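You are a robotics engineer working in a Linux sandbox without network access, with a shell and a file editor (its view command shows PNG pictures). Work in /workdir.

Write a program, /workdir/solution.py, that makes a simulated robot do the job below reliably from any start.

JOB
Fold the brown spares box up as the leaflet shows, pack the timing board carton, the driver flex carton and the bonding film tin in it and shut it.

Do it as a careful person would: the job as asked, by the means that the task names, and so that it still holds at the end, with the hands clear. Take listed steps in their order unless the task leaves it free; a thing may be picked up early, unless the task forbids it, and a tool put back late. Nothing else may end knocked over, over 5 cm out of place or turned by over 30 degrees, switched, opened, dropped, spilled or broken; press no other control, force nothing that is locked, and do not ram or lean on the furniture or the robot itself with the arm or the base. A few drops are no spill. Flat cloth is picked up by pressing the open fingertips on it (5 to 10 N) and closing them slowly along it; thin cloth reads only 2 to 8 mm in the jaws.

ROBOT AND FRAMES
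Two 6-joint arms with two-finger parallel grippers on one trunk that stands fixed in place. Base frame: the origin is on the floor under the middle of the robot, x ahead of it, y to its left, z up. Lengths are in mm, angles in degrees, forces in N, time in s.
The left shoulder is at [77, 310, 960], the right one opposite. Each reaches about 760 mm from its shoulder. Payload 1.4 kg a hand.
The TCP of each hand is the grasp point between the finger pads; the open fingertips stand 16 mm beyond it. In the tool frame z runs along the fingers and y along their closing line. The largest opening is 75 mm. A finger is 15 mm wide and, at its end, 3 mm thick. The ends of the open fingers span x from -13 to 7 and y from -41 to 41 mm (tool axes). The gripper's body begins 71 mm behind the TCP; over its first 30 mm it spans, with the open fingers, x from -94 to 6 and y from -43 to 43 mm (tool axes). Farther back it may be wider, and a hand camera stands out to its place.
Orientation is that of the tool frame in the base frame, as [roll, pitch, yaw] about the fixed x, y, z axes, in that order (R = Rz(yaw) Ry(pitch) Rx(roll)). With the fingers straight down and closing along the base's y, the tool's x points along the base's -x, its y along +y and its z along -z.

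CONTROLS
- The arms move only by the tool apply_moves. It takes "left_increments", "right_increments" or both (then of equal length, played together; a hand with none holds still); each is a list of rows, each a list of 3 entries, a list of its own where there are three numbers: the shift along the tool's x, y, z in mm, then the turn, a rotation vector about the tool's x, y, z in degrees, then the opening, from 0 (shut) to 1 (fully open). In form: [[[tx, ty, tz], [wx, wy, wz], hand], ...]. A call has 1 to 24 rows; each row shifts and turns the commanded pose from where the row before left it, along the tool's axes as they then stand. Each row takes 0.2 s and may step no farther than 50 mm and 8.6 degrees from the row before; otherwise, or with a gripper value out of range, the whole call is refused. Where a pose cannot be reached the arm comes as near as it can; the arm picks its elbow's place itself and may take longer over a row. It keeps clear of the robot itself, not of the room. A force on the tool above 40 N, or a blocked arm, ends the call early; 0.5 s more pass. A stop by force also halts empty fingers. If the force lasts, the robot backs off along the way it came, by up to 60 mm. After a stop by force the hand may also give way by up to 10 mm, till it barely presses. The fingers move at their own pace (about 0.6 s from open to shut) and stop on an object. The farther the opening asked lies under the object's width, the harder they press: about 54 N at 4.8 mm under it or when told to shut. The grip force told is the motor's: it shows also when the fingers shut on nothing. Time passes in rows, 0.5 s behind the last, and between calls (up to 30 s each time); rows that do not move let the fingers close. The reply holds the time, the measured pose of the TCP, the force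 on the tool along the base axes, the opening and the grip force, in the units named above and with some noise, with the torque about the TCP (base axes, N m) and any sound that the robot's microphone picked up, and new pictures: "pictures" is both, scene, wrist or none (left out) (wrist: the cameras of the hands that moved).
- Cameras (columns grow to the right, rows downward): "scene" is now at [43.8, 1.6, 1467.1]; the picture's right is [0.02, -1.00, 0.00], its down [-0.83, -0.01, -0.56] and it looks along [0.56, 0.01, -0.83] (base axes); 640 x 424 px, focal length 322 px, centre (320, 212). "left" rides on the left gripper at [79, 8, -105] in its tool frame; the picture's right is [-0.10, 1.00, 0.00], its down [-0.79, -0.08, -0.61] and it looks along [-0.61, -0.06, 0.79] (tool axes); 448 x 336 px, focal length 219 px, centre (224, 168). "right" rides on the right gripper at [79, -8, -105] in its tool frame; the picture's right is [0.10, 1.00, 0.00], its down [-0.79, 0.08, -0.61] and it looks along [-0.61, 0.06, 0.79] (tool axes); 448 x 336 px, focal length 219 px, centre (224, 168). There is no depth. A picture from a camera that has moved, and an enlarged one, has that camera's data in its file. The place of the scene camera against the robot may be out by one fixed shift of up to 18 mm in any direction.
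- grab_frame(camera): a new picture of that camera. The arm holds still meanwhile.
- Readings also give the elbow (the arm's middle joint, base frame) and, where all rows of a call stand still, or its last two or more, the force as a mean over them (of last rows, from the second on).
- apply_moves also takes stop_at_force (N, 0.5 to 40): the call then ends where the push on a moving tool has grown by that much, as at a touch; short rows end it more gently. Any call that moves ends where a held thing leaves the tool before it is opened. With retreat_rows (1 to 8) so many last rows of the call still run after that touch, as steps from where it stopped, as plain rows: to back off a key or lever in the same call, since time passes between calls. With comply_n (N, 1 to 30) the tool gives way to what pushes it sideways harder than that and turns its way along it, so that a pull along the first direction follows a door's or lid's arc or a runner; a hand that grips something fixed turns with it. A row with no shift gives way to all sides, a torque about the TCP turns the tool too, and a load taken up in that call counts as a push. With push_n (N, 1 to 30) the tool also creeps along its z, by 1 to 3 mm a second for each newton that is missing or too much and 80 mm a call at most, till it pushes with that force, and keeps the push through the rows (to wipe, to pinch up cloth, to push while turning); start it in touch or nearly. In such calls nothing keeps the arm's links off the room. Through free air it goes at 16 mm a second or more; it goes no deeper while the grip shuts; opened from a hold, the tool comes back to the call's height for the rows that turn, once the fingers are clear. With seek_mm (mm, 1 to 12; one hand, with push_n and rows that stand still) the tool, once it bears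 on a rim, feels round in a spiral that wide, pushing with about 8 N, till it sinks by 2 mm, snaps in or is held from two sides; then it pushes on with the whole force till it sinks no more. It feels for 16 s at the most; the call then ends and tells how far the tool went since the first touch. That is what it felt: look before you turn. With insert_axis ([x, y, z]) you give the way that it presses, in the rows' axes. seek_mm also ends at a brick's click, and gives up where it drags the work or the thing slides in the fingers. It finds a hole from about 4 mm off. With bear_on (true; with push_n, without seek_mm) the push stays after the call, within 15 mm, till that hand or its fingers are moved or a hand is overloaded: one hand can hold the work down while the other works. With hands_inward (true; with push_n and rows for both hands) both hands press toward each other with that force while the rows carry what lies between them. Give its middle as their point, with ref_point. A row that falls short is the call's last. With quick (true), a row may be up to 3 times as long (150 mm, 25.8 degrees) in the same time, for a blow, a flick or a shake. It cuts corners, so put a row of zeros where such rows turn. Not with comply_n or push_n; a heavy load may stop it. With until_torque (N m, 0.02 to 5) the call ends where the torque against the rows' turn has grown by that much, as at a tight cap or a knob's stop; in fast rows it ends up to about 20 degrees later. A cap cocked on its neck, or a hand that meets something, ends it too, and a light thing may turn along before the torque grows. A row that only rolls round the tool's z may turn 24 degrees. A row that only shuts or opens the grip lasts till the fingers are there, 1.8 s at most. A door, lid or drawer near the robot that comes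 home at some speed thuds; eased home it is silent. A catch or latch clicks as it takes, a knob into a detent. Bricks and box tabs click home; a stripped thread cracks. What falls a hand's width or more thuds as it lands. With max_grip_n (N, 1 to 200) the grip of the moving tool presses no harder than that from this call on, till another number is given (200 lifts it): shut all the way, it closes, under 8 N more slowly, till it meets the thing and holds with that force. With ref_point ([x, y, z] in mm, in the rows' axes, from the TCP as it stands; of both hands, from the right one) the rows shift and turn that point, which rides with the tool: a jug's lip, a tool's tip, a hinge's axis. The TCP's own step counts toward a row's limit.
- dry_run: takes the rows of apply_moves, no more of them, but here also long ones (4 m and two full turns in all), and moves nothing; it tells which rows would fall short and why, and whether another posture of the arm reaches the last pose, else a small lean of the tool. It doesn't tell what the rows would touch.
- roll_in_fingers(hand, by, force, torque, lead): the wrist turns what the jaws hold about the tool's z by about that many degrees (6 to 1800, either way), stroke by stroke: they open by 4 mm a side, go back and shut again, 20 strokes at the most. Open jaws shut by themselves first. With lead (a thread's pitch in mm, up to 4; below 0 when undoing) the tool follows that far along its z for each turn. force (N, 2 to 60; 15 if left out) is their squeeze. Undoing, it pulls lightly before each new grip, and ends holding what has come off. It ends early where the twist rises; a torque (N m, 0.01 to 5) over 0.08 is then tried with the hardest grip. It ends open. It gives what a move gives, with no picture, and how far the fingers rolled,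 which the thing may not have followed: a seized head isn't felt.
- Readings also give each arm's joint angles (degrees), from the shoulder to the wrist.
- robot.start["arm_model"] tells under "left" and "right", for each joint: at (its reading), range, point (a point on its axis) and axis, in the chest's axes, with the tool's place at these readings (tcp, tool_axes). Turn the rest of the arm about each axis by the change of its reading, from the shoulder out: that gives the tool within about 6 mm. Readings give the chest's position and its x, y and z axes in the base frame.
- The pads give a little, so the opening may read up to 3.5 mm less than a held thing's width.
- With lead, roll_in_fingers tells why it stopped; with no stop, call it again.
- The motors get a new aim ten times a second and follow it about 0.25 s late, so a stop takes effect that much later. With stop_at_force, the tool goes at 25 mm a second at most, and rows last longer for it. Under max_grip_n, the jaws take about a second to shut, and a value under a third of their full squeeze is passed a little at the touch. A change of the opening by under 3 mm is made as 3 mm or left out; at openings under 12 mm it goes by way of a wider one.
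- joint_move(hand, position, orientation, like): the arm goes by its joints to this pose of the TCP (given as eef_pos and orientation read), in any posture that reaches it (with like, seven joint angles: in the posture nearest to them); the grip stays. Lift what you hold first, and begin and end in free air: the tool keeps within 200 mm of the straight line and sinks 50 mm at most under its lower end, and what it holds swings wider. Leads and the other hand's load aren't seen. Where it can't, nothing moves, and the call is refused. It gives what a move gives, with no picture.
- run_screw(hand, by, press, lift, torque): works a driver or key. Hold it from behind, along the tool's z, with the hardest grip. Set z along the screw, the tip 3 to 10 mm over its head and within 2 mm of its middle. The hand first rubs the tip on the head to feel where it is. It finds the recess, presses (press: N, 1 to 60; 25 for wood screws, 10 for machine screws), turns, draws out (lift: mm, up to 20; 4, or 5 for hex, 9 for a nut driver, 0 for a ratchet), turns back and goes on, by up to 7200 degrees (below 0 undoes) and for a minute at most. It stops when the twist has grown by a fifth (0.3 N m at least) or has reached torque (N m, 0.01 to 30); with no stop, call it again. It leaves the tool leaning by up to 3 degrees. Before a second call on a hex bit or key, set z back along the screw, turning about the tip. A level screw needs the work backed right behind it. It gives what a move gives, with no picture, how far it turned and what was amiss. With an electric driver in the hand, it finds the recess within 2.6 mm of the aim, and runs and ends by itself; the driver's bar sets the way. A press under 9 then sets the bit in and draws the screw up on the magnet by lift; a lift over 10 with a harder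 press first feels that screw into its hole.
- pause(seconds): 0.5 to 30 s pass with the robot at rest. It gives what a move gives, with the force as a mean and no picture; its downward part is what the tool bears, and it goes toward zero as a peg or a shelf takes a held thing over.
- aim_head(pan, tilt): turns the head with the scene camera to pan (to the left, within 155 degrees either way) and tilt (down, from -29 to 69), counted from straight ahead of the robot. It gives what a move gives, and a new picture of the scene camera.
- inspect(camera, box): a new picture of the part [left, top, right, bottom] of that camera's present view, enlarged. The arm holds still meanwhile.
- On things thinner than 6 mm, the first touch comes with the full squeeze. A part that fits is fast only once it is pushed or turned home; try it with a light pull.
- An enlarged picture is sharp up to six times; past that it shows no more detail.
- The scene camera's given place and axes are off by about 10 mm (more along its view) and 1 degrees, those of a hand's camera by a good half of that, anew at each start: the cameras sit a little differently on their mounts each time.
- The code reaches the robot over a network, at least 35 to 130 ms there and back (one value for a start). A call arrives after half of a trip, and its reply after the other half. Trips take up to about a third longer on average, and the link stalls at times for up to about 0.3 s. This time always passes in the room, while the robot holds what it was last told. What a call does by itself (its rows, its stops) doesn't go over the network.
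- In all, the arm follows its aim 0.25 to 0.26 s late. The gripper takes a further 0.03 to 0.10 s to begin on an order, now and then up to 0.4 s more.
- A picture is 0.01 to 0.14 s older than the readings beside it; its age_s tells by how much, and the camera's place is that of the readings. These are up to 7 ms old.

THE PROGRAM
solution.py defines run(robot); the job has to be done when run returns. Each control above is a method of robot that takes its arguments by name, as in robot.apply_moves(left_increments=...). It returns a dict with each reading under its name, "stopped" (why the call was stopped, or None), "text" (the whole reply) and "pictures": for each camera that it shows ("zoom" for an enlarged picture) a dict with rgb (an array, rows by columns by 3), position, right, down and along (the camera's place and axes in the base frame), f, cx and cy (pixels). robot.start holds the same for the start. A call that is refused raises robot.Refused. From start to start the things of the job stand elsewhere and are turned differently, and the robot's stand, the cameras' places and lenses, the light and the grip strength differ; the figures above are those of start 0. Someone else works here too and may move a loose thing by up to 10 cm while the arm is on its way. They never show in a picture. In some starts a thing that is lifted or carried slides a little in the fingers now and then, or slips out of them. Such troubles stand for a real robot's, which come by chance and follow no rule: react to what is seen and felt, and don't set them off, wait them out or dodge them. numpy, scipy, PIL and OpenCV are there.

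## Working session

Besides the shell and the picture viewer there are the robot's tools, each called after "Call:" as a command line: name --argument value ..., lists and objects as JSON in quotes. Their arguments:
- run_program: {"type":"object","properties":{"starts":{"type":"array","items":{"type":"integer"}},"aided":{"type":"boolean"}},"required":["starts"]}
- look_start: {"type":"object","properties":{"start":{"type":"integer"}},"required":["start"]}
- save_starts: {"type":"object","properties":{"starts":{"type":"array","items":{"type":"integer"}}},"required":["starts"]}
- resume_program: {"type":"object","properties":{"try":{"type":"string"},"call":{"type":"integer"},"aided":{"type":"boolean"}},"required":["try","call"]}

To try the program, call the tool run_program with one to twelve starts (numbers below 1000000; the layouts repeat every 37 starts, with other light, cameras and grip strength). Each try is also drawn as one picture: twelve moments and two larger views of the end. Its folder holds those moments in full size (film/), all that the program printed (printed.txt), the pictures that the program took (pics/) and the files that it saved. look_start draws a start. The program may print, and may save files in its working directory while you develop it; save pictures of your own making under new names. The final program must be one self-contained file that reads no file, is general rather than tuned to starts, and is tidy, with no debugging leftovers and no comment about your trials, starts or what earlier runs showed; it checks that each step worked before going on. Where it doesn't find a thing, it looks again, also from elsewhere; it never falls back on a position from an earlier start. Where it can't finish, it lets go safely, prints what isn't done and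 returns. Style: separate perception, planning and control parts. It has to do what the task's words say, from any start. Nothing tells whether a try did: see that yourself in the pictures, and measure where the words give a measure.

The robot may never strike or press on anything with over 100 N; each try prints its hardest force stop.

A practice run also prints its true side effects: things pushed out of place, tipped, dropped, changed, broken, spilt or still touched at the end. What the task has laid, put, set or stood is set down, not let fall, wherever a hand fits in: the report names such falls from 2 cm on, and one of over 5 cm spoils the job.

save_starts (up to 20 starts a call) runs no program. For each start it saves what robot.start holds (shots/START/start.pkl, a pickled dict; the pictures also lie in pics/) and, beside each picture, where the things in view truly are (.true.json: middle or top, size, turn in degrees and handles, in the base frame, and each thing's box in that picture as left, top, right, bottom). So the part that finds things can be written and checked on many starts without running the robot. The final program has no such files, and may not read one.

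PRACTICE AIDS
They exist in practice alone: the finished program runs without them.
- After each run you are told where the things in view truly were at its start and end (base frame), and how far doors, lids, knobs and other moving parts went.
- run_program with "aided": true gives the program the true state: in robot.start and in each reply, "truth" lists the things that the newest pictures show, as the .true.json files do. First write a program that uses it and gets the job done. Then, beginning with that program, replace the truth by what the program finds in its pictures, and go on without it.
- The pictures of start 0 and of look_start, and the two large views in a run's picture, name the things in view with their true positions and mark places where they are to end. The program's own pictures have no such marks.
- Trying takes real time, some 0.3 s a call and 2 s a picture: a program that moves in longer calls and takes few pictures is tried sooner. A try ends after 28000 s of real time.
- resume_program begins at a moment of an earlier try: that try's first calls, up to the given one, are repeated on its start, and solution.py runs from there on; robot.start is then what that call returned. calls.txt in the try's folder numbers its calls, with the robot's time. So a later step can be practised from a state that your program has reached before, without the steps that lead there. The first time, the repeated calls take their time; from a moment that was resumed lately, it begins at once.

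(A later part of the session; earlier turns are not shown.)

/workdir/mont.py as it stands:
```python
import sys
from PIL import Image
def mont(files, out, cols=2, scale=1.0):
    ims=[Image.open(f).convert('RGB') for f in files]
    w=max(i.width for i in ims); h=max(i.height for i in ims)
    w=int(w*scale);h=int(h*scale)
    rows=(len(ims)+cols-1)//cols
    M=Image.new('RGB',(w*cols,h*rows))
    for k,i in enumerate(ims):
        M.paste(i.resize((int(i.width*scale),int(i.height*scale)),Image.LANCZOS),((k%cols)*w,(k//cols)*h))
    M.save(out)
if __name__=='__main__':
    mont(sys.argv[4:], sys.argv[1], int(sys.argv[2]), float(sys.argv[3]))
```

View /workdir/tmp/a.png

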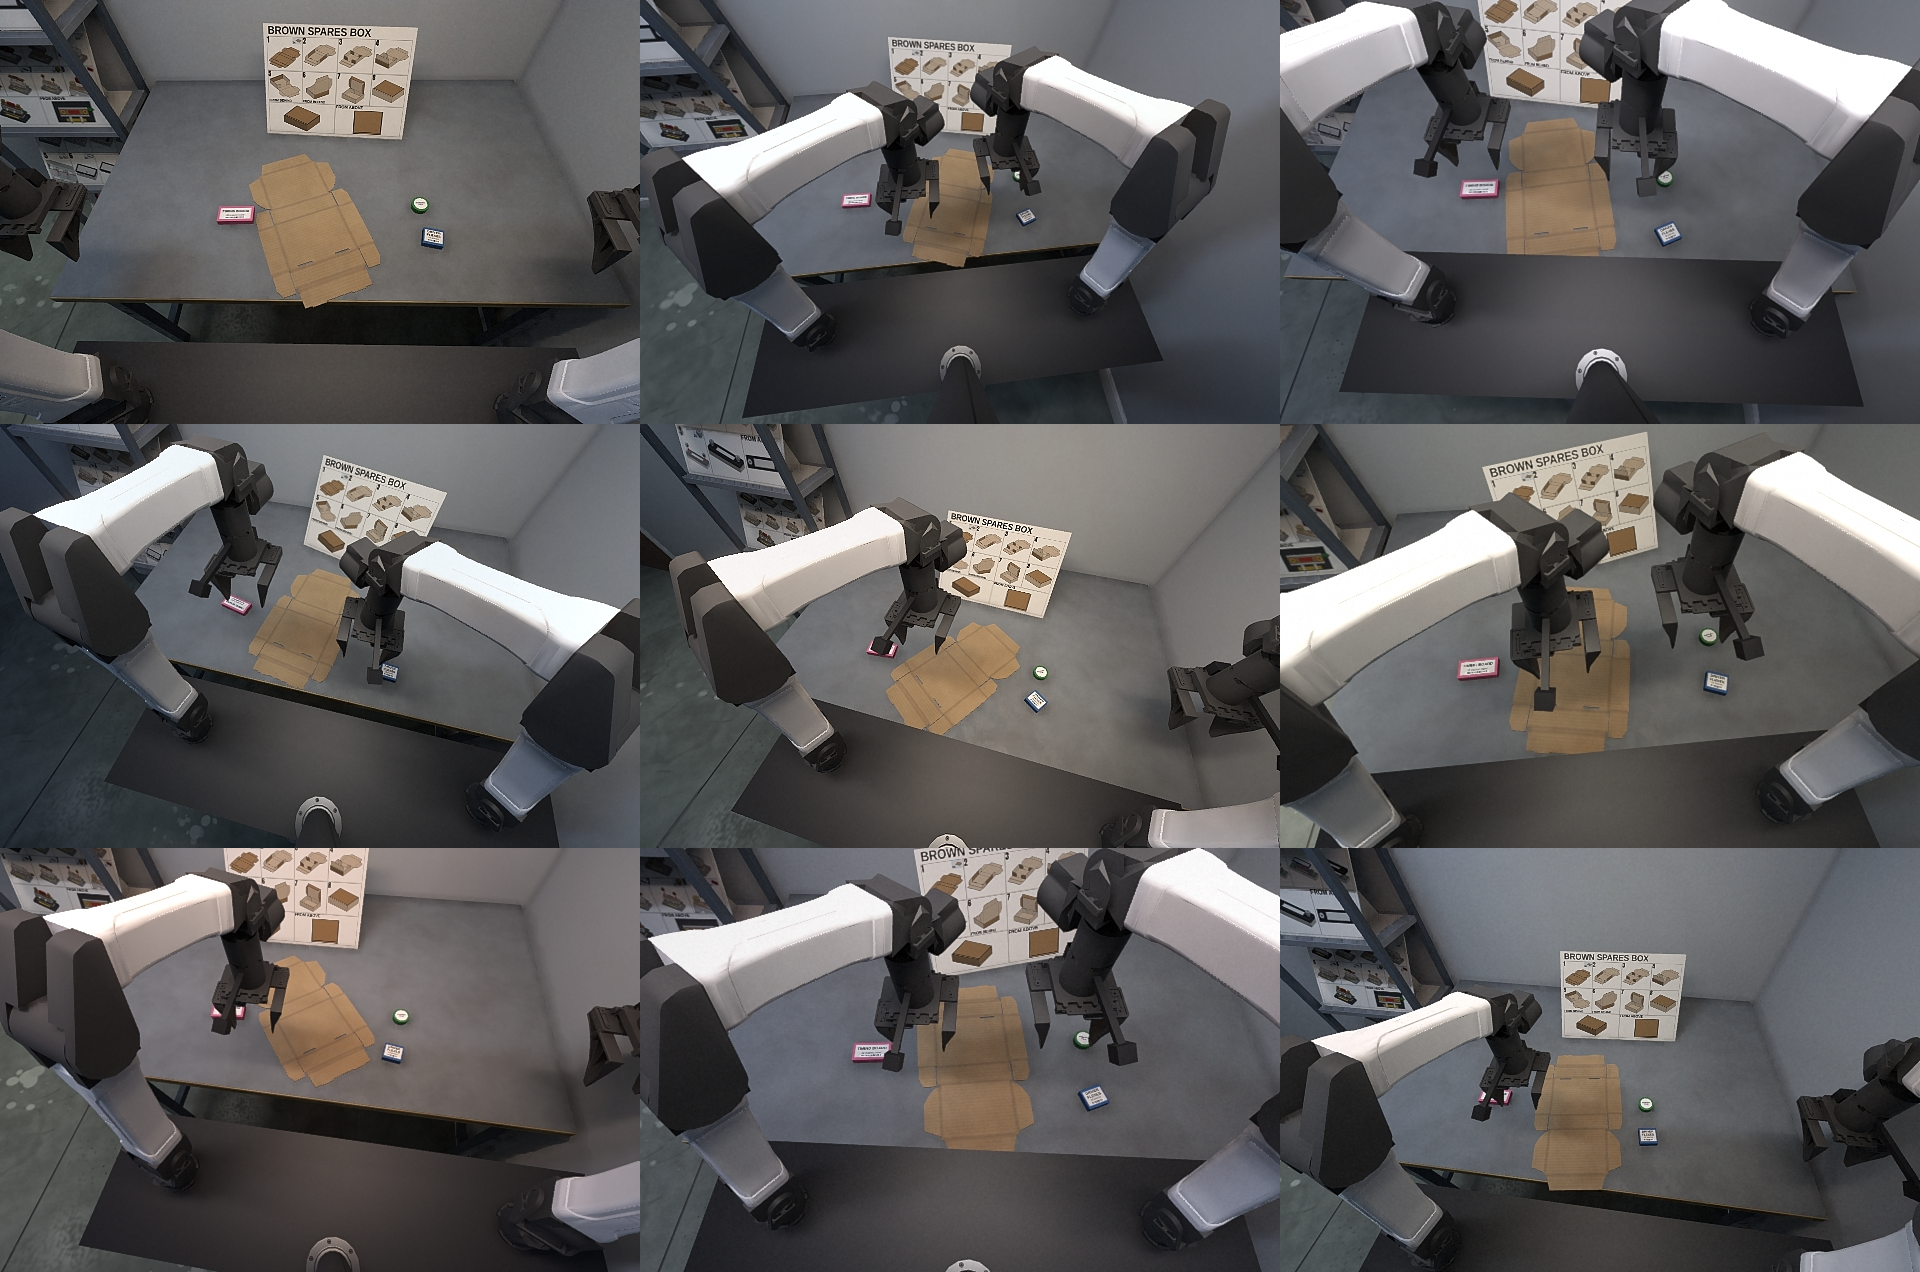

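View /workdir/tmp/b.png

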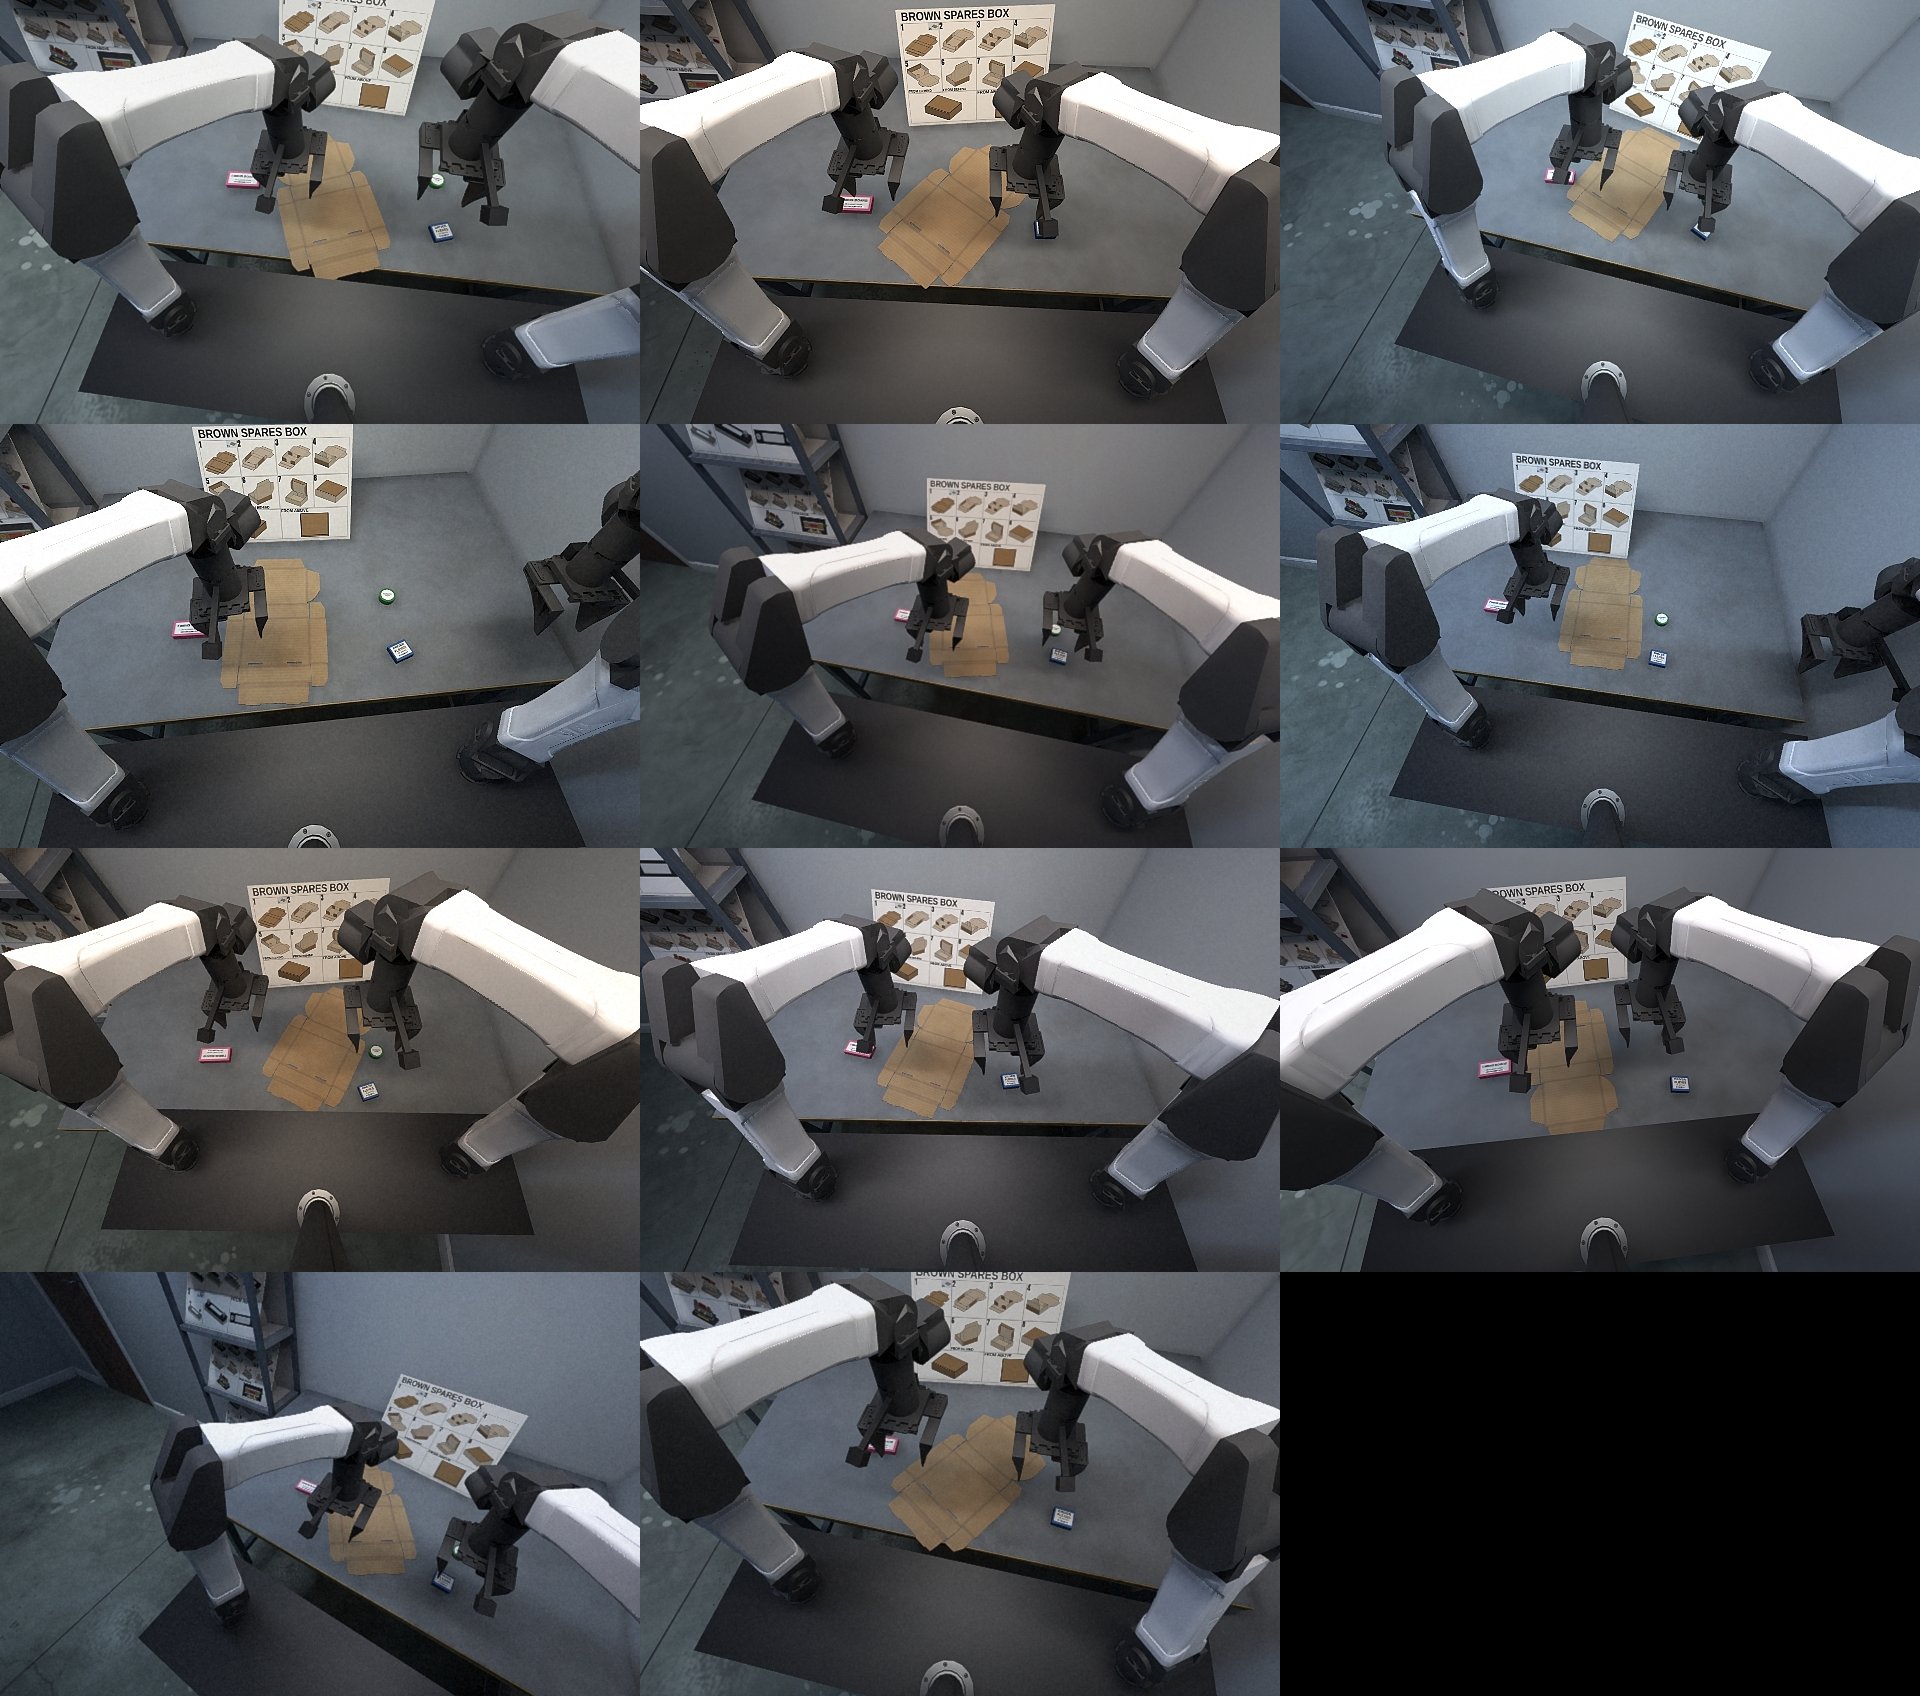

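View /workdir/runs/002_start0/film.png

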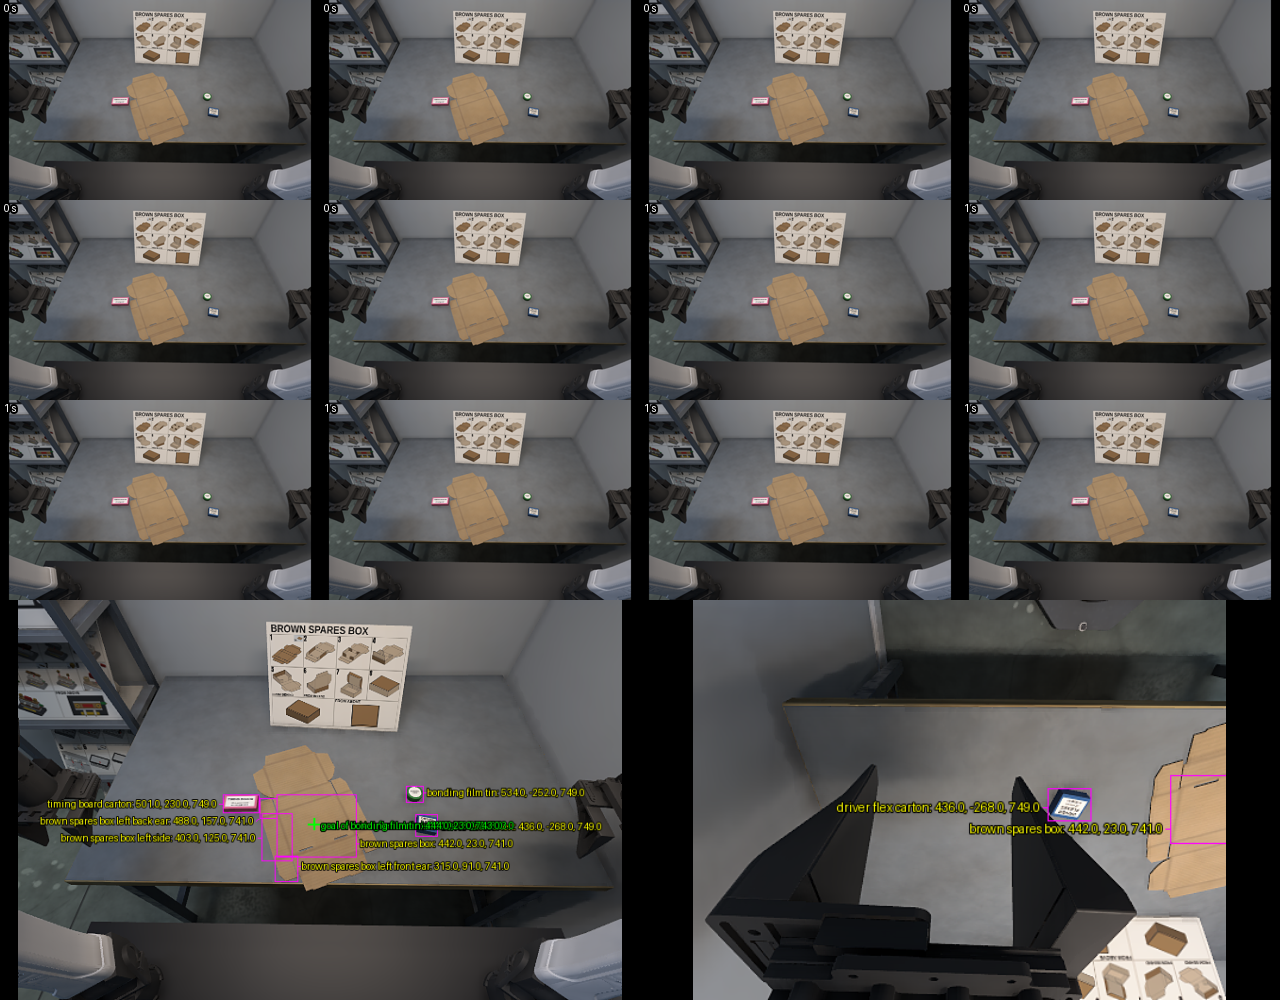

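```bash
cd /workdir && python3 - <<'EOF'
import json, numpy as np, collections, glob
acc=collections.defaultdict(list)
for s in range(20):
  for cam in ('scene','left','right'):
    t=json.load(open(f'shots/{s}/pics/000_{cam}.true.json'))['things']
    ts=json.load(open(f'shots/{s}/pics/000_scene.true.json'))['things']
    b=[x for x in ts if x['name']=='brown spares box'][0]
    c=np.array(b['centre']); a=np.radians(b['yaw'])
    R=np.array([[np.cos(a),-np.sin(a),0],[np.sin(a),np.cos(a),0],[0,0,1]])
    for x in t:
        if 'moves' in x:
            h=x.get('handles',[[np.nan]*3])[0]
            acc[x['name']].append(np.r_[R.T@(x['centre']-c),R.T@(x['pivot']-c),R.T@np.array(x['axis']),R.T@(h-c),x['now'],x['shut_open']])
np.set_printoptions(precision=1,suppress=True,linewidth=200)
for k,v in sorted(acc.items()):
    v=np.array(v); m=v.mean(0)
    print(f'{k[17:]:18s}',len(v),'c',m[:3],'piv',m[3:6],'ax',m[6:9],'h',m[9:12],'now',m[12],v[:,12].std().round(1),m[13:])
EOF
cat shots/7/pics/000_scene.true.json; cat runs/002_start0/calls.txt
```

```text
back wall          57 c [-0.1 91.5  0. ] piv [-0. 69.  0.] ax [1. 0. 0.] h [nan nan nan] now 0.0 0.0 [90.  0.]
front wall         57 c [  0.1 -91.8   0. ] piv [  0.1 -69.    0. ] ax [-1. -0.  0.] h [nan nan nan] now 0.0 0.0 [90.  0.]
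inner wall         48 c [   0.1 -143.1    0. ] piv [   0.1 -120.9    0. ] ax [-1. -0.  0.] h [   0.1 -157.1    0. ] now 0.0 0.0 [90.  0.]
left back ear      57 c [-109.   91.    0.] piv [-109.9   65.7    0. ] ax [1. 0. 0.] h [-99.9 110.2   0. ] now 0.0 0.0 [90.  0.]
left front ear     54 c [-109.   -94.3    0. ] piv [-109.8  -65.8    0. ] ax [-1. -0.  0.] h [ -99.8 -116.5    0. ] now 0.0 0.0 [90.  0.]
left lid wing      30 c [-98.9 180.7   0. ] piv [-82.  178.1   0. ] ax [-0.  1.  0.] h [-111.   191.1    0. ] now 0.0 0.0 [90.  0.]
left side          60 c [-109.3   -0.1    0. ] piv [-86.5  -0.1   0. ] ax [-0.  1.  0.] h [nan nan nan] now 0.0 0.0 [90.  0.]
lid                33 c [ -0.3 178.2   0. ] piv [ -0.1 113.8   0. ] ax [1. 0. 0.] h [nan nan nan] now 0.0 0.0 [90.  0.]
lid flap           9 c [ -0.2 260.    0. ] piv [  0.2 241.8   0. ] ax [ 1. -0.  0.] h [  0.3 271.    0. ] now 0.0 0.0 [90.  0.]
right back ear     48 c [109.1  91.    0. ] piv [109.8  65.6   0. ] ax [1. 0. 0.] h [104.8 110.1   0. ] now 0.0 0.0 [90.  0.]
right front ear    54 c [109.1 -94.2   0. ] piv [109.7 -65.7   0. ] ax [-1. -0.  0.] h [ 104.8 -116.5    0. ] now 0.0 0.0 [90.  0.]
right lid wing     24 c [ 98.5 181.5   0. ] piv [ 81.8 178.6   0. ] ax [ 0. -1.  0.] h [110.9 191.6   0. ] now 0.0 0.0 [90.  0.]
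right side         57 c [109.1   0.1   0. ] piv [86.5 -0.1  0. ] ax [ 0. -1.  0.] h [nan nan nan] now 0.0 0.0 [90.  0.]
wall top           48 c [   0.  -117.7    0. ] piv [   0.1 -114.2    0. ] ax [-1. -0.  0.] h [nan nan nan] now 0.0 0.0 [90.  0.]
{"time_s": 0.0, "things": [{"name": "brown spares box", "centre": [457.0, 12.0, 741.0], "size": [173.0, 138.0, 3.0], "yaw": 97.0, "tilt": 0, "foot_top_z": [740.0, 743.0], "box": [295, 166, 370, 220]}, {"name": "timing board carton", "centre": [408.0, 247.0, 749.0], "size": [92.0, 46.0, 18.0], "yaw": -86.0, "tilt": 0, "foot_top_z": [740.0, 758.0], "box": [212, 194, 253, 215]}, {"name": "brown spares box inside", "top": [456.0, 12.0, 743.0], "size": [146.0, 101.0], "yaw": 97.0}, {"name": "driver flex carton", "centre": [314.0, -265.0, 749.0], "size": [50.0, 46.0, 18.0], "yaw": -67.0, "tilt": 0, "foot_top_z": [740.0, 758.0], "box": [438, 236, 470, 264]}, {"name": "bonding film tin", "centre": [462.0, -260.0, 749.0], "size": [46.0, 46.0, 18.0], "yaw": -99.0, "tilt": 0, "foot_top_z": [740.0, 758.0], "box": [433, 182, 450, 202]}, {"name": "brown spares box right back ear", "centre": [353.0, 109.0, 741.0], "handles": [[335.0, 103.0, 741.0]], "moves": "turns", "axis": [-0.12, 0.99, 0.0], "pivot": [379.0, 113.0, 741.0], "now": 0.0, "shut_open": [90.0, 0.0], "box": [279, 218, 296, 240]}, {"name": "brown spares box right lid wing", "centre": [265.0, 88.0, 741.0], "handles": [[254.0, 99.0, 741.0]], "moves": "turns", "axis": [0.99, 0.12, 0.0], "pivot": [270.0, 72.0, 741.0], "now": 0.0, "shut_open": [90.0, 0.0], "box": [284, 239, 302, 289]}, {"name": "brown spares box back wall", "centre": [366.0, 1.0, 741.0], "moves": "turns", "axis": [-0.12, 0.99, 0.0], "pivot": [389.0, 4.0, 741.0], "now": -0.0, "shut_open": [90.0, 0.0], "box": [297, 214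, 372, 237]}, {"name": "brown spares box lid", "centre": [280.0, -10.0, 741.0], "moves": "turns", "axis": [-0.12, 0.99, 0.0], "pivot": [344.0, -2.0, 741.0], "now": 0.0, "shut_open": [90.0, 0.0], "box": [299, 232, 379, 292]}, {"name": "brown spares box right side", "centre": [444.0, 120.0, 741.0], "moves": "turns", "axis": [0.99, 0.12, 0.0], "pivot": [447.0, 98.0, 741.0], "now": 0.0, "shut_open": [90.0, 0.0], "box": [277, 176, 297, 220]}, {"name": "brown spares box left lid wing", "centre": [290.0, -108.0, 741.0], "handles": [[281.0, -121.0, 741.0]], "moves": "turns", "axis": [-0.99, -0.12, 0.0], "pivot": [290.0, -91.0, 741.0], "now": 0.0, "shut_open": [90.0, 0.0], "box": [371, 234, 394, 283]}, {"name": "brown spares box lid flap", "centre": [199.0, -20.0, 741.0], "handles": [[188.0, -21.0, 741.0]], "moves": "turns", "axis": [-0.12, 0.99, 0.0], "pivot": [217.0, -17.0, 741.0], "now": 0.0, "shut_open": [90.0, 0.0], "box": [305, 286, 377, 304]}, {"name": "brown spares box left back ear", "centre": [380.0, -107.0, 741.0], "handles": [[360.0, -100.0, 741.0]], "moves": "turns", "axis": [-0.12, 0.99, 0.0], "pivot": [405.0, -105.0, 741.0], "now": 0.0, "shut_open": [90.0, 0.0], "box": [371, 211, 390, 233]}, {"name": "brown spares box right front ear", "centre": [537.0, 132.0, 741.0], "handles": [[560.0, 130.0, 741.0]], "moves": "turns", "axis": [0.12, -0.99, 0.0], "pivot": [509.0, 129.0, 741.0], "now": -0.0, "shut_open": [90.0, 0.0]}, {"name": "brown spares box left side", "centre": [471.0, -96.0, 741.0], "moves": "turns", "axis": [-0.99, -0.12, 0.0], "pivot": [468.0, -74.0, 741.0], "now": 0.0, "shut_open": [90.0, 0.0], "box": [362, 166, 388, 213]}, {"name": "brown spares box front wall", "centre": [548.0, 23.0, 741.0], "moves": "turns", "axis": [0.12, -0.99, 0.0], "pivot": [526.0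, 21.0, 741.0], "now": -0.0, "shut_open": [90.0, 0.0], "box": [299, 152, 362, 171]}]}1 0.1 s inspect
2 0.1 s inspect
3 0.2 s inspect
4 0.3 s inspect
5 0.4 s inspect
6 0.5 s inspect
7 0.5 s inspect
8 0.6 s inspect
9 0.7 s inspect
10 0.8 s inspect
```

```bash
cd /workdir && cat > solution.py <<'EOF'
import numpy as np, pickle
def run(robot):
    out=[]
    for b in [[245,145,345,211],[290,170,390,236],[245,200,345,266],[295,215,395,281],[260,250,360,316],[300,250,400,316]]:
        r = robot.inspect(camera='scene', box=b)
        out.append(r['pictures']['zoom'])
    pickle.dump(out,open('zooms.pkl','wb'))
    print([m for m in dir(robot) if not m.startswith('_')])
    r=robot.apply_moves(left_increments=[[[0,0,0],[0,0,0],0]]*4,right_increments=[[[0,0,0],[0,0,0],0.5]]*4,pictures='both')
    print(r['text']); print(r.keys())
    r=robot.aim_head(pan=60,tilt=55)
    r=robot.inspect(camera='scene', box=[200,100,500,300])
    r=robot.aim_head(pan=-60,tilt=55)
    r=robot.inspect(camera='scene', box=[200,100,500,300])
EOF
```

```text
(no output)
```

Call:
run_program --starts '[0]' --aided true

```text
start 0: the program ran to its end; ended at 7 s after 11 calls; force stops 0; side effects: none; picture: runs/003_start0/film.png
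truly, at the start (base frame, mm): brown spares box middle [442.0, 23.0, 741.0], turned -69.0 degrees; timing board carton middle [501.0, 230.0, 749.0], turned -88.0 degrees; brown spares box inside top [444.0, 23.0, 743.0], turned -69.0 degrees; driver flex carton middle [436.0, -268.0, 749.0], turned -103.0 degrees; bonding film tin middle [534.0, -252.0, 749.0], turned -90.0 degrees; brown spares box left side middle [403.0, 125.0, 741.0], turned to 0.0 degrees (shut 90.0, open 0.0); brown spares box left front ear middle [315.0, 91.0, 741.0], turned to -0.0 degrees (shut 90.0, open 0.0); brown spares box left back ear middle [488.0, 157.0, 741.0], turned to 0.0 degrees (shut 90.0, open 0.0)
truly, at the end (base frame, mm): brown spares box middle [442.0, 23.0, 741.0], turned -69.0 degrees; timing board carton middle [501.0, 230.0, 749.0], turned -88.0 degrees; brown spares box inside top [444.0, 23.0, 743.0], turned -69.0 degrees; driver flex carton middle [436.0, -268.0, 749.0], turned -103.0 degrees; bonding film tin middle [534.0, -252.0, 749.0], turned -90.0 degrees; brown spares box left side middle [403.0, 125.0, 741.0], turned to 0.0 degrees (shut 90.0, open 0.0); brown spares box left front ear middle [315.0, 91.0, 741.0], turned to -0.0 degrees (shut 90.0, open 0.0); brown spares box left back ear middle [488.0, 157.0, 741.0], turned to 0.0 degrees (shut 90.0, open 0.0)
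truly, parts that move: brown spares box left side turns from 90 (shut) to 0 (open) degrees: 0 at the start, 0 to 0 on the way, 0 at the end; brown spares box left front ear turns from 90 (shut) to 0 (open) degrees: -0 at the start, -0 to -0 on the way, -0 at the end; brown spares box left back ear turns from 90 (shut) to 0 (open) degrees: 0 at the start, 0 to 0 on the way, 0 at the end
['Refused', 'start']
clock: 2.4
left_eef_pos: [272.4, 446.3, 980.5]
left_orientation: [178.9, -0.7, -179.7]
left_contact_force: [0.1, -0.8, 0.4]
left_mean force: [0.01, -0.05, 0.19]
left_moment: [-0.02, -0.04, -0.02]
left_grip_width: 0.0
left_grip_force: 39.8
left_joint angles: [-29.0, 5.1, 0.0, 99.3, 75.7, 91.3, -28.7]
left_elbow: [98.0, 321.0, 1222.9]
right_eef_pos: [251.2, -478.5, 982.2]
right_orientation: [-179.8, -0.1, 179.9]
right_contact_force: [0.0, 0.4, 0.9]
right_mean force: [0.02, 0.03, 0.1]
right_moment: [0.02, 0.0, 0.02]
right_grip_width: 38.0
right_grip_force: 0.0
right_joint angles: [-37.1, 5.0, 0.0, 98.9, 76.1, 90.2, -37.0]
right_elbow: [93.9, -326.1, 1223.1]
left joints allow a turn about the tool's z of: [90.0, -160.0]
right joints allow a turn about the tool's z of: [160.0, -80.0]
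chest position: [0.0, -0.2, 960.0]
chest axes: [[1.0, 0.0, 0.0], [0.0, 1.0, 0.0], [0.0, 0.0, 1.0]]
head pan, tilt: [1.0, 55.8]
dict_keys(['stopped', 'text', 'clock', 'left_eef_pos', 'left_orientation', 'left_contact_force', 'left_mean force', 'left_moment', 'left_grip_width', 'left_grip_force', 'left_joint angles', 'left_elbow', 'right_eef_pos', 'right_orientation', 'right_contact_force', 'right_mean force', 'right_moment', 'right_grip_width', 'right_grip_force', 'right_joint angles', 'right_elbow', "left joints allow a turn about the tool's z of", "right joints allow a turn about the tool's z of", 'chest position', 'chest axes', 'head pan, tilt', 'truth', 'pictures'])
```

```bash
cd /workdir && ls runs/003_start0 runs/003_start0/pics; python3 - <<'EOF'
import pickle, numpy as np, cv2
Z=pickle.load(open('runs/003_start0/zooms.pkl','rb'))
a=np.radians(-69); c=np.array([442,23,742.5])
R=np.array([[np.cos(a),-np.sin(a),0],[np.sin(a),np.cos(a),0],[0,0,1]])
S=3
xs=np.arange(-170*S,170*S)/S; ys=np.arange(310*S,-200*S,-1)/S
X,Y=np.meshgrid(xs,ys)
P=np.stack([X,Y,0*X],-1)@R.T+c
acc=np.zeros(X.shape+(3,));w=np.zeros(X.shape)
for z in Z:
    d=P-z['position']
    u=z['cx']+z['f']*(d@z['right'])/(d@z['along']); v=z['cy']+z['f']*(d@z['down'])/(d@z['along'])
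    im=cv2.remap(z['rgb'],(u-.5).astype('f'),(v-.5).astype('f'),cv2.INTER_LINEAR)
    m=(u>2)&(u<638)&(v>2)&(v<422)
    acc+=im*m[...,None];w+=m
im=(acc/np.maximum(w,1)[...,None]).astype('uint8')
cv2.imwrite('tmp/rect.png',im[...,::-1])
EOF
P=runs/003_start0/pics; python3 mont.py tmp/a.png 2 1.3 $P/007*.png $P/009*.png $P/011*.png
```

```text
runs/003_start0:
calls.txt
film
film.png
pics
printed.txt
solution.py
zooms.pkl

runs/003_start0/pics:
000_left.json
000_left.png
000_right.json
000_right.png
000_scene.json
000_scene.png
001_zoom.json
001_zoom.png
002_zoom.json
002_zoom.png
003_zoom.json
003_zoom.png
004_zoom.json
004_zoom.png
005_zoom.json
005_zoom.png
006_zoom.json
006_zoom.png
007_left.json
007_left.png
007_right.json
007_right.png
007_scene.json
007_scene.png
008_scene.json
008_scene.png
009_zoom.json
009_zoom.png
010_scene.json
010_scene.png
011_zoom.json
011_zoom.png
```

View /workdir/tmp/rect.png

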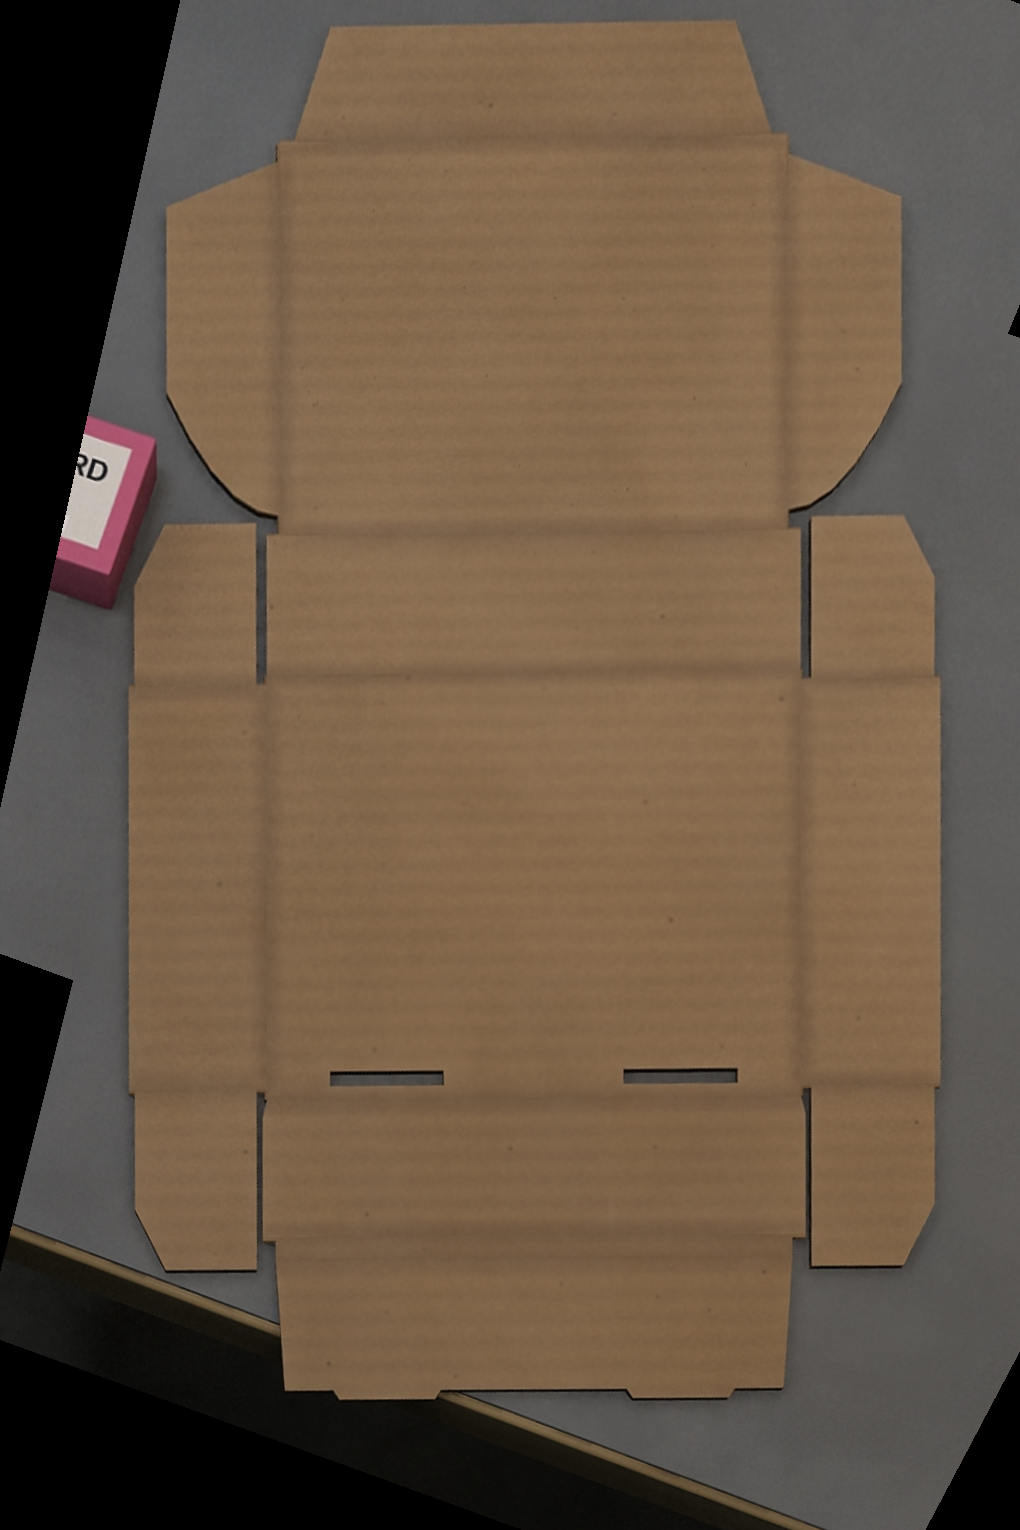

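View /workdir/tmp/a.png

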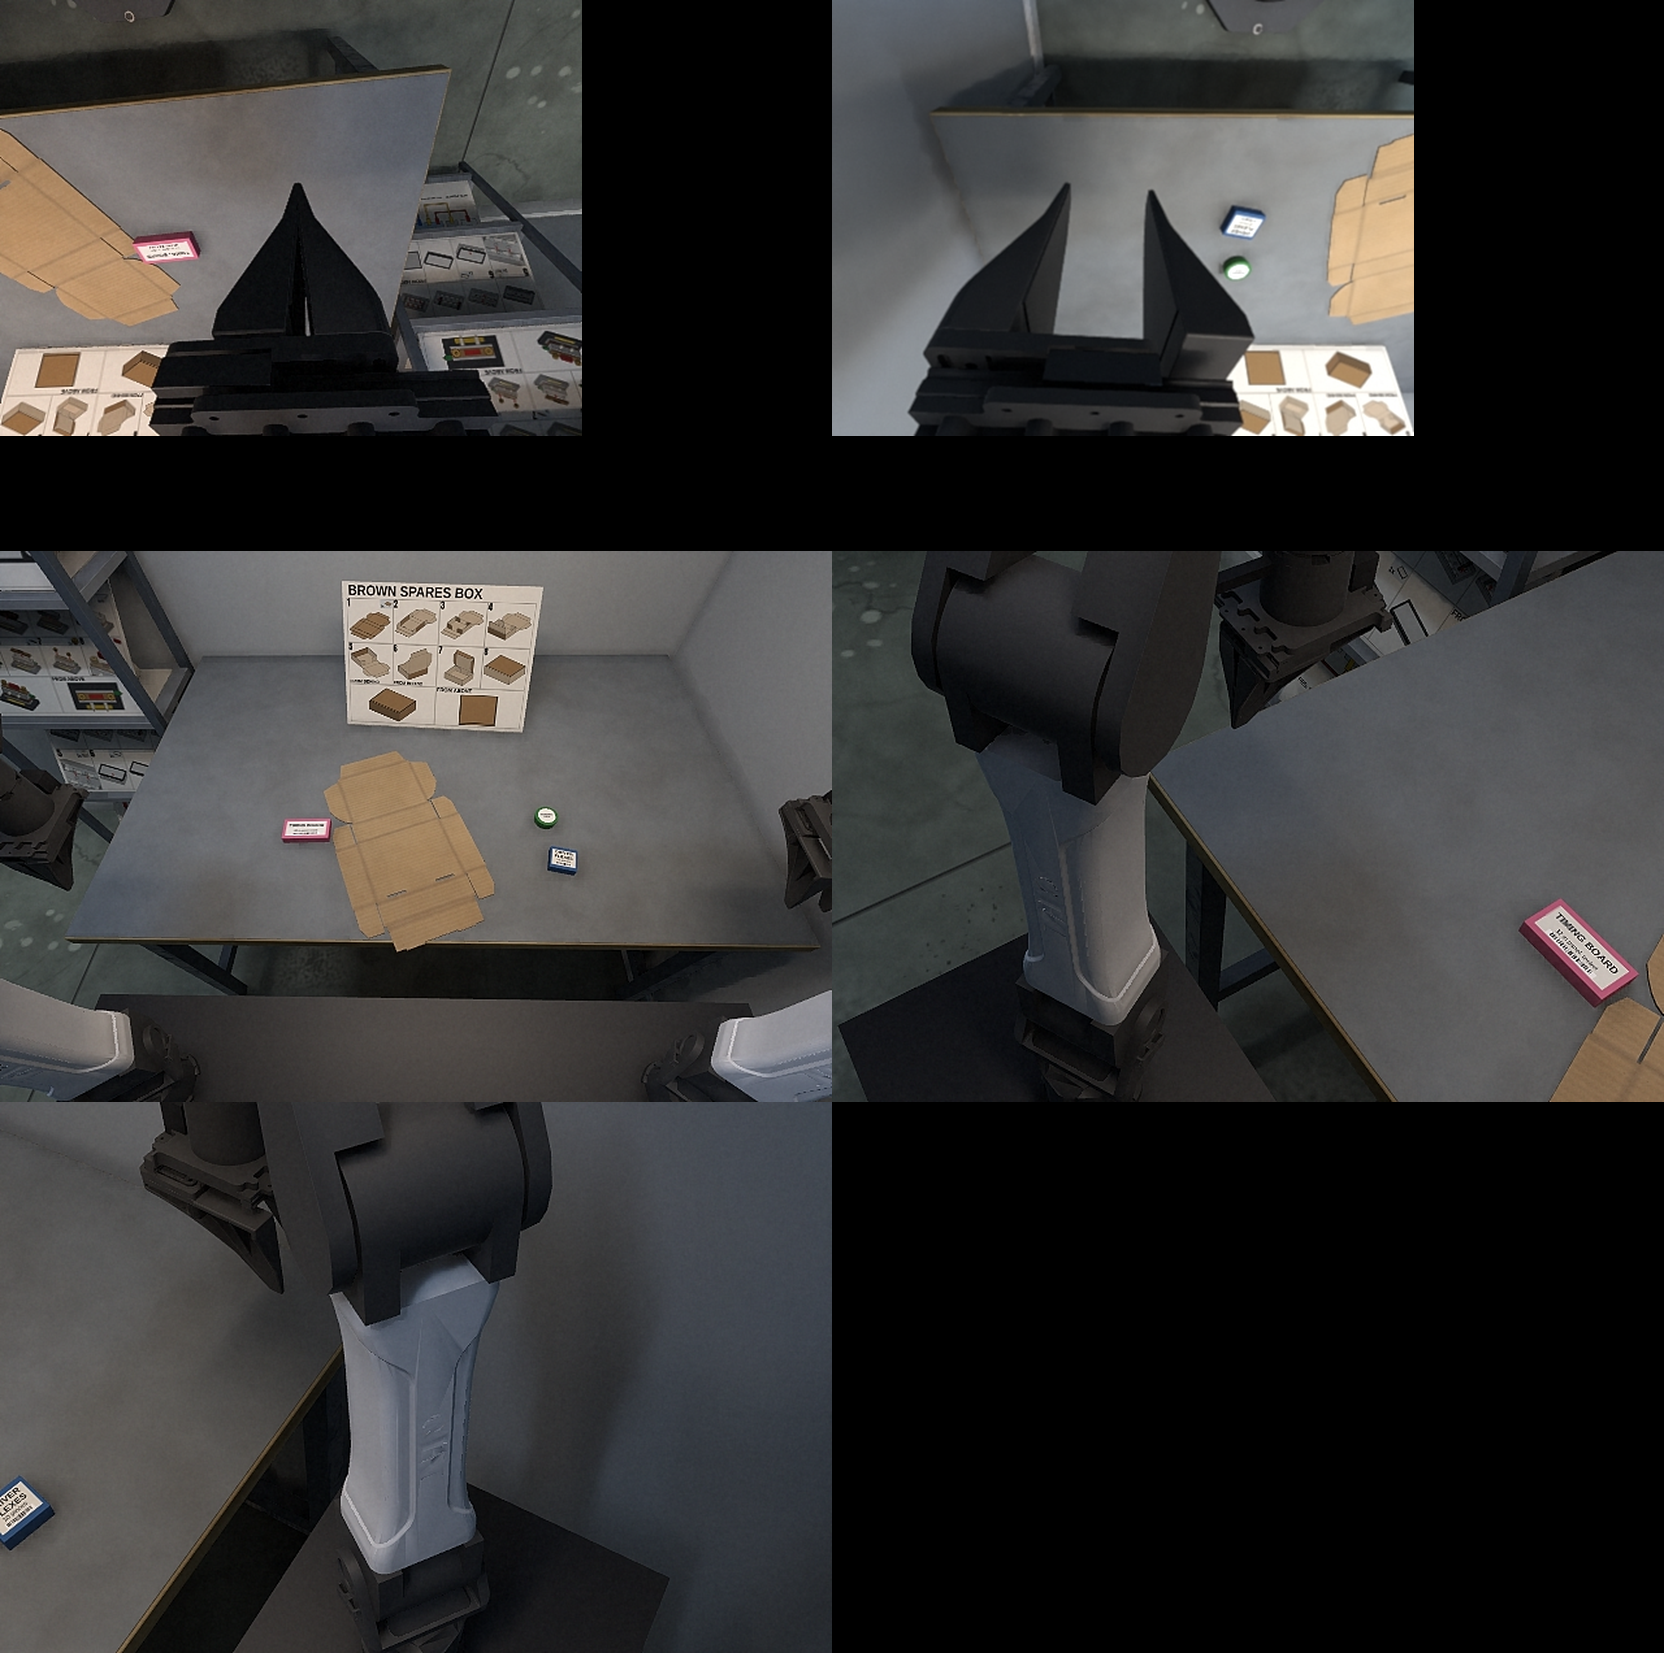

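```bash
cd /workdir && python3 -c "import mujoco" ; python3 -c "import matplotlib"; python3 -c "import numba"; which gcc g++ cc; python3 --version; cat > solution.py <<'EOF'
import numpy as np, pickle, os, time
from scipy.spatial.transform import Rotation as Rot
def pose(r,h):
    return np.array(r[h+'_eef_pos']), Rot.from_euler('xyz',r[h+'_orientation'],degrees=True)
def rows(p0,R0,p1,R1,g,step=30,astep=7,n=None):
    rv=(R0.inv()*R1).as_rotvec()
    n=n or int(max(1,np.ceil(np.linalg.norm(p1-p0)/step),np.ceil(np.degrees(np.linalg.norm(rv))/astep)))
    out=[];R=R0
    for i in range(n):
        out.append([list(R.inv().apply((p1-p0)/n)),list(np.degrees(rv/n)),g])
        R=R*Rot.from_rotvec(rv/n)
    return out
def run(robot):
    print(os.getcwd(), os.path.exists('/workdir/mont.py'))
    r=robot.start
    p,R=pose(r,'left')
    D=Rot.from_euler('xyz',[180,0,180],degrees=True)
    d=robot.dry_run(left_increments=rows(p,R,np.array([400,150,850.]),D,1,n=1))
    print(d.keys(), d['text'])
    d=robot.dry_run(left_increments=rows(p,R,np.array([800,150,750.]),D,1,n=3))
    print(d.keys(), d['text'])
    def go(t,Rt=D,g=1,**k):
        nonlocal p,R
        t0=time.time()
        r=robot.apply_moves(left_increments=rows(p,R,np.array(t,float),Rt,g,**k))
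        p,R=np.array(t,float),Rt
        q,Q=pose(r,'left')
        print('cmd',t,'err',(q-p).round(1),np.degrees((Q*R.inv()).as_rotvec()).round(1),'F',r['left_contact_force'],r['left_joint angles'],r['clock'],r['stopped'],round(time.time()-t0,2))
        return r
    r=go([400,300,850]); print(r['text'])
    for i in range(3): go([400,300,850])
    for i in range(1,8): go([400+i,300,850])
    for i in range(1,8): go([407-i,300,850])
    for i in range(1,8): go([400,300+i,850])
    for i in range(1,8): go([400,307-i,850])
    for i in range(1,8): go([400,300,850+i])
    for i in range(1,8): go([400,300,857-i])
    go([350,350,800],g=0)
    for z in range(790,725,-5): go([350,350,z],g=0)
    go([350,350,800],g=0)
EOF
```

```text
Python 3.13.15Traceback (most recent call last):
  File "<string>", line 1, in <module>
    import matplotlib
ModuleNotFoundError: No module named 'matplotlib'
Traceback (most recent call last):
  File "<string>", line 1, in <module>
    import numba
ModuleNotFoundError: No module named 'numba'
which: no gcc in (/usr/local/sbin:/usr/local/bin:/usr/sbin:/usr/bin:/sbin:/bin)
which: no g++ in (/usr/local/sbin:/usr/local/bin:/usr/sbin:/usr/bin:/sbin:/bin)
which: no cc in (/usr/local/sbin:/usr/local/bin:/usr/sbin:/usr/bin:/sbin:/bin)
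```

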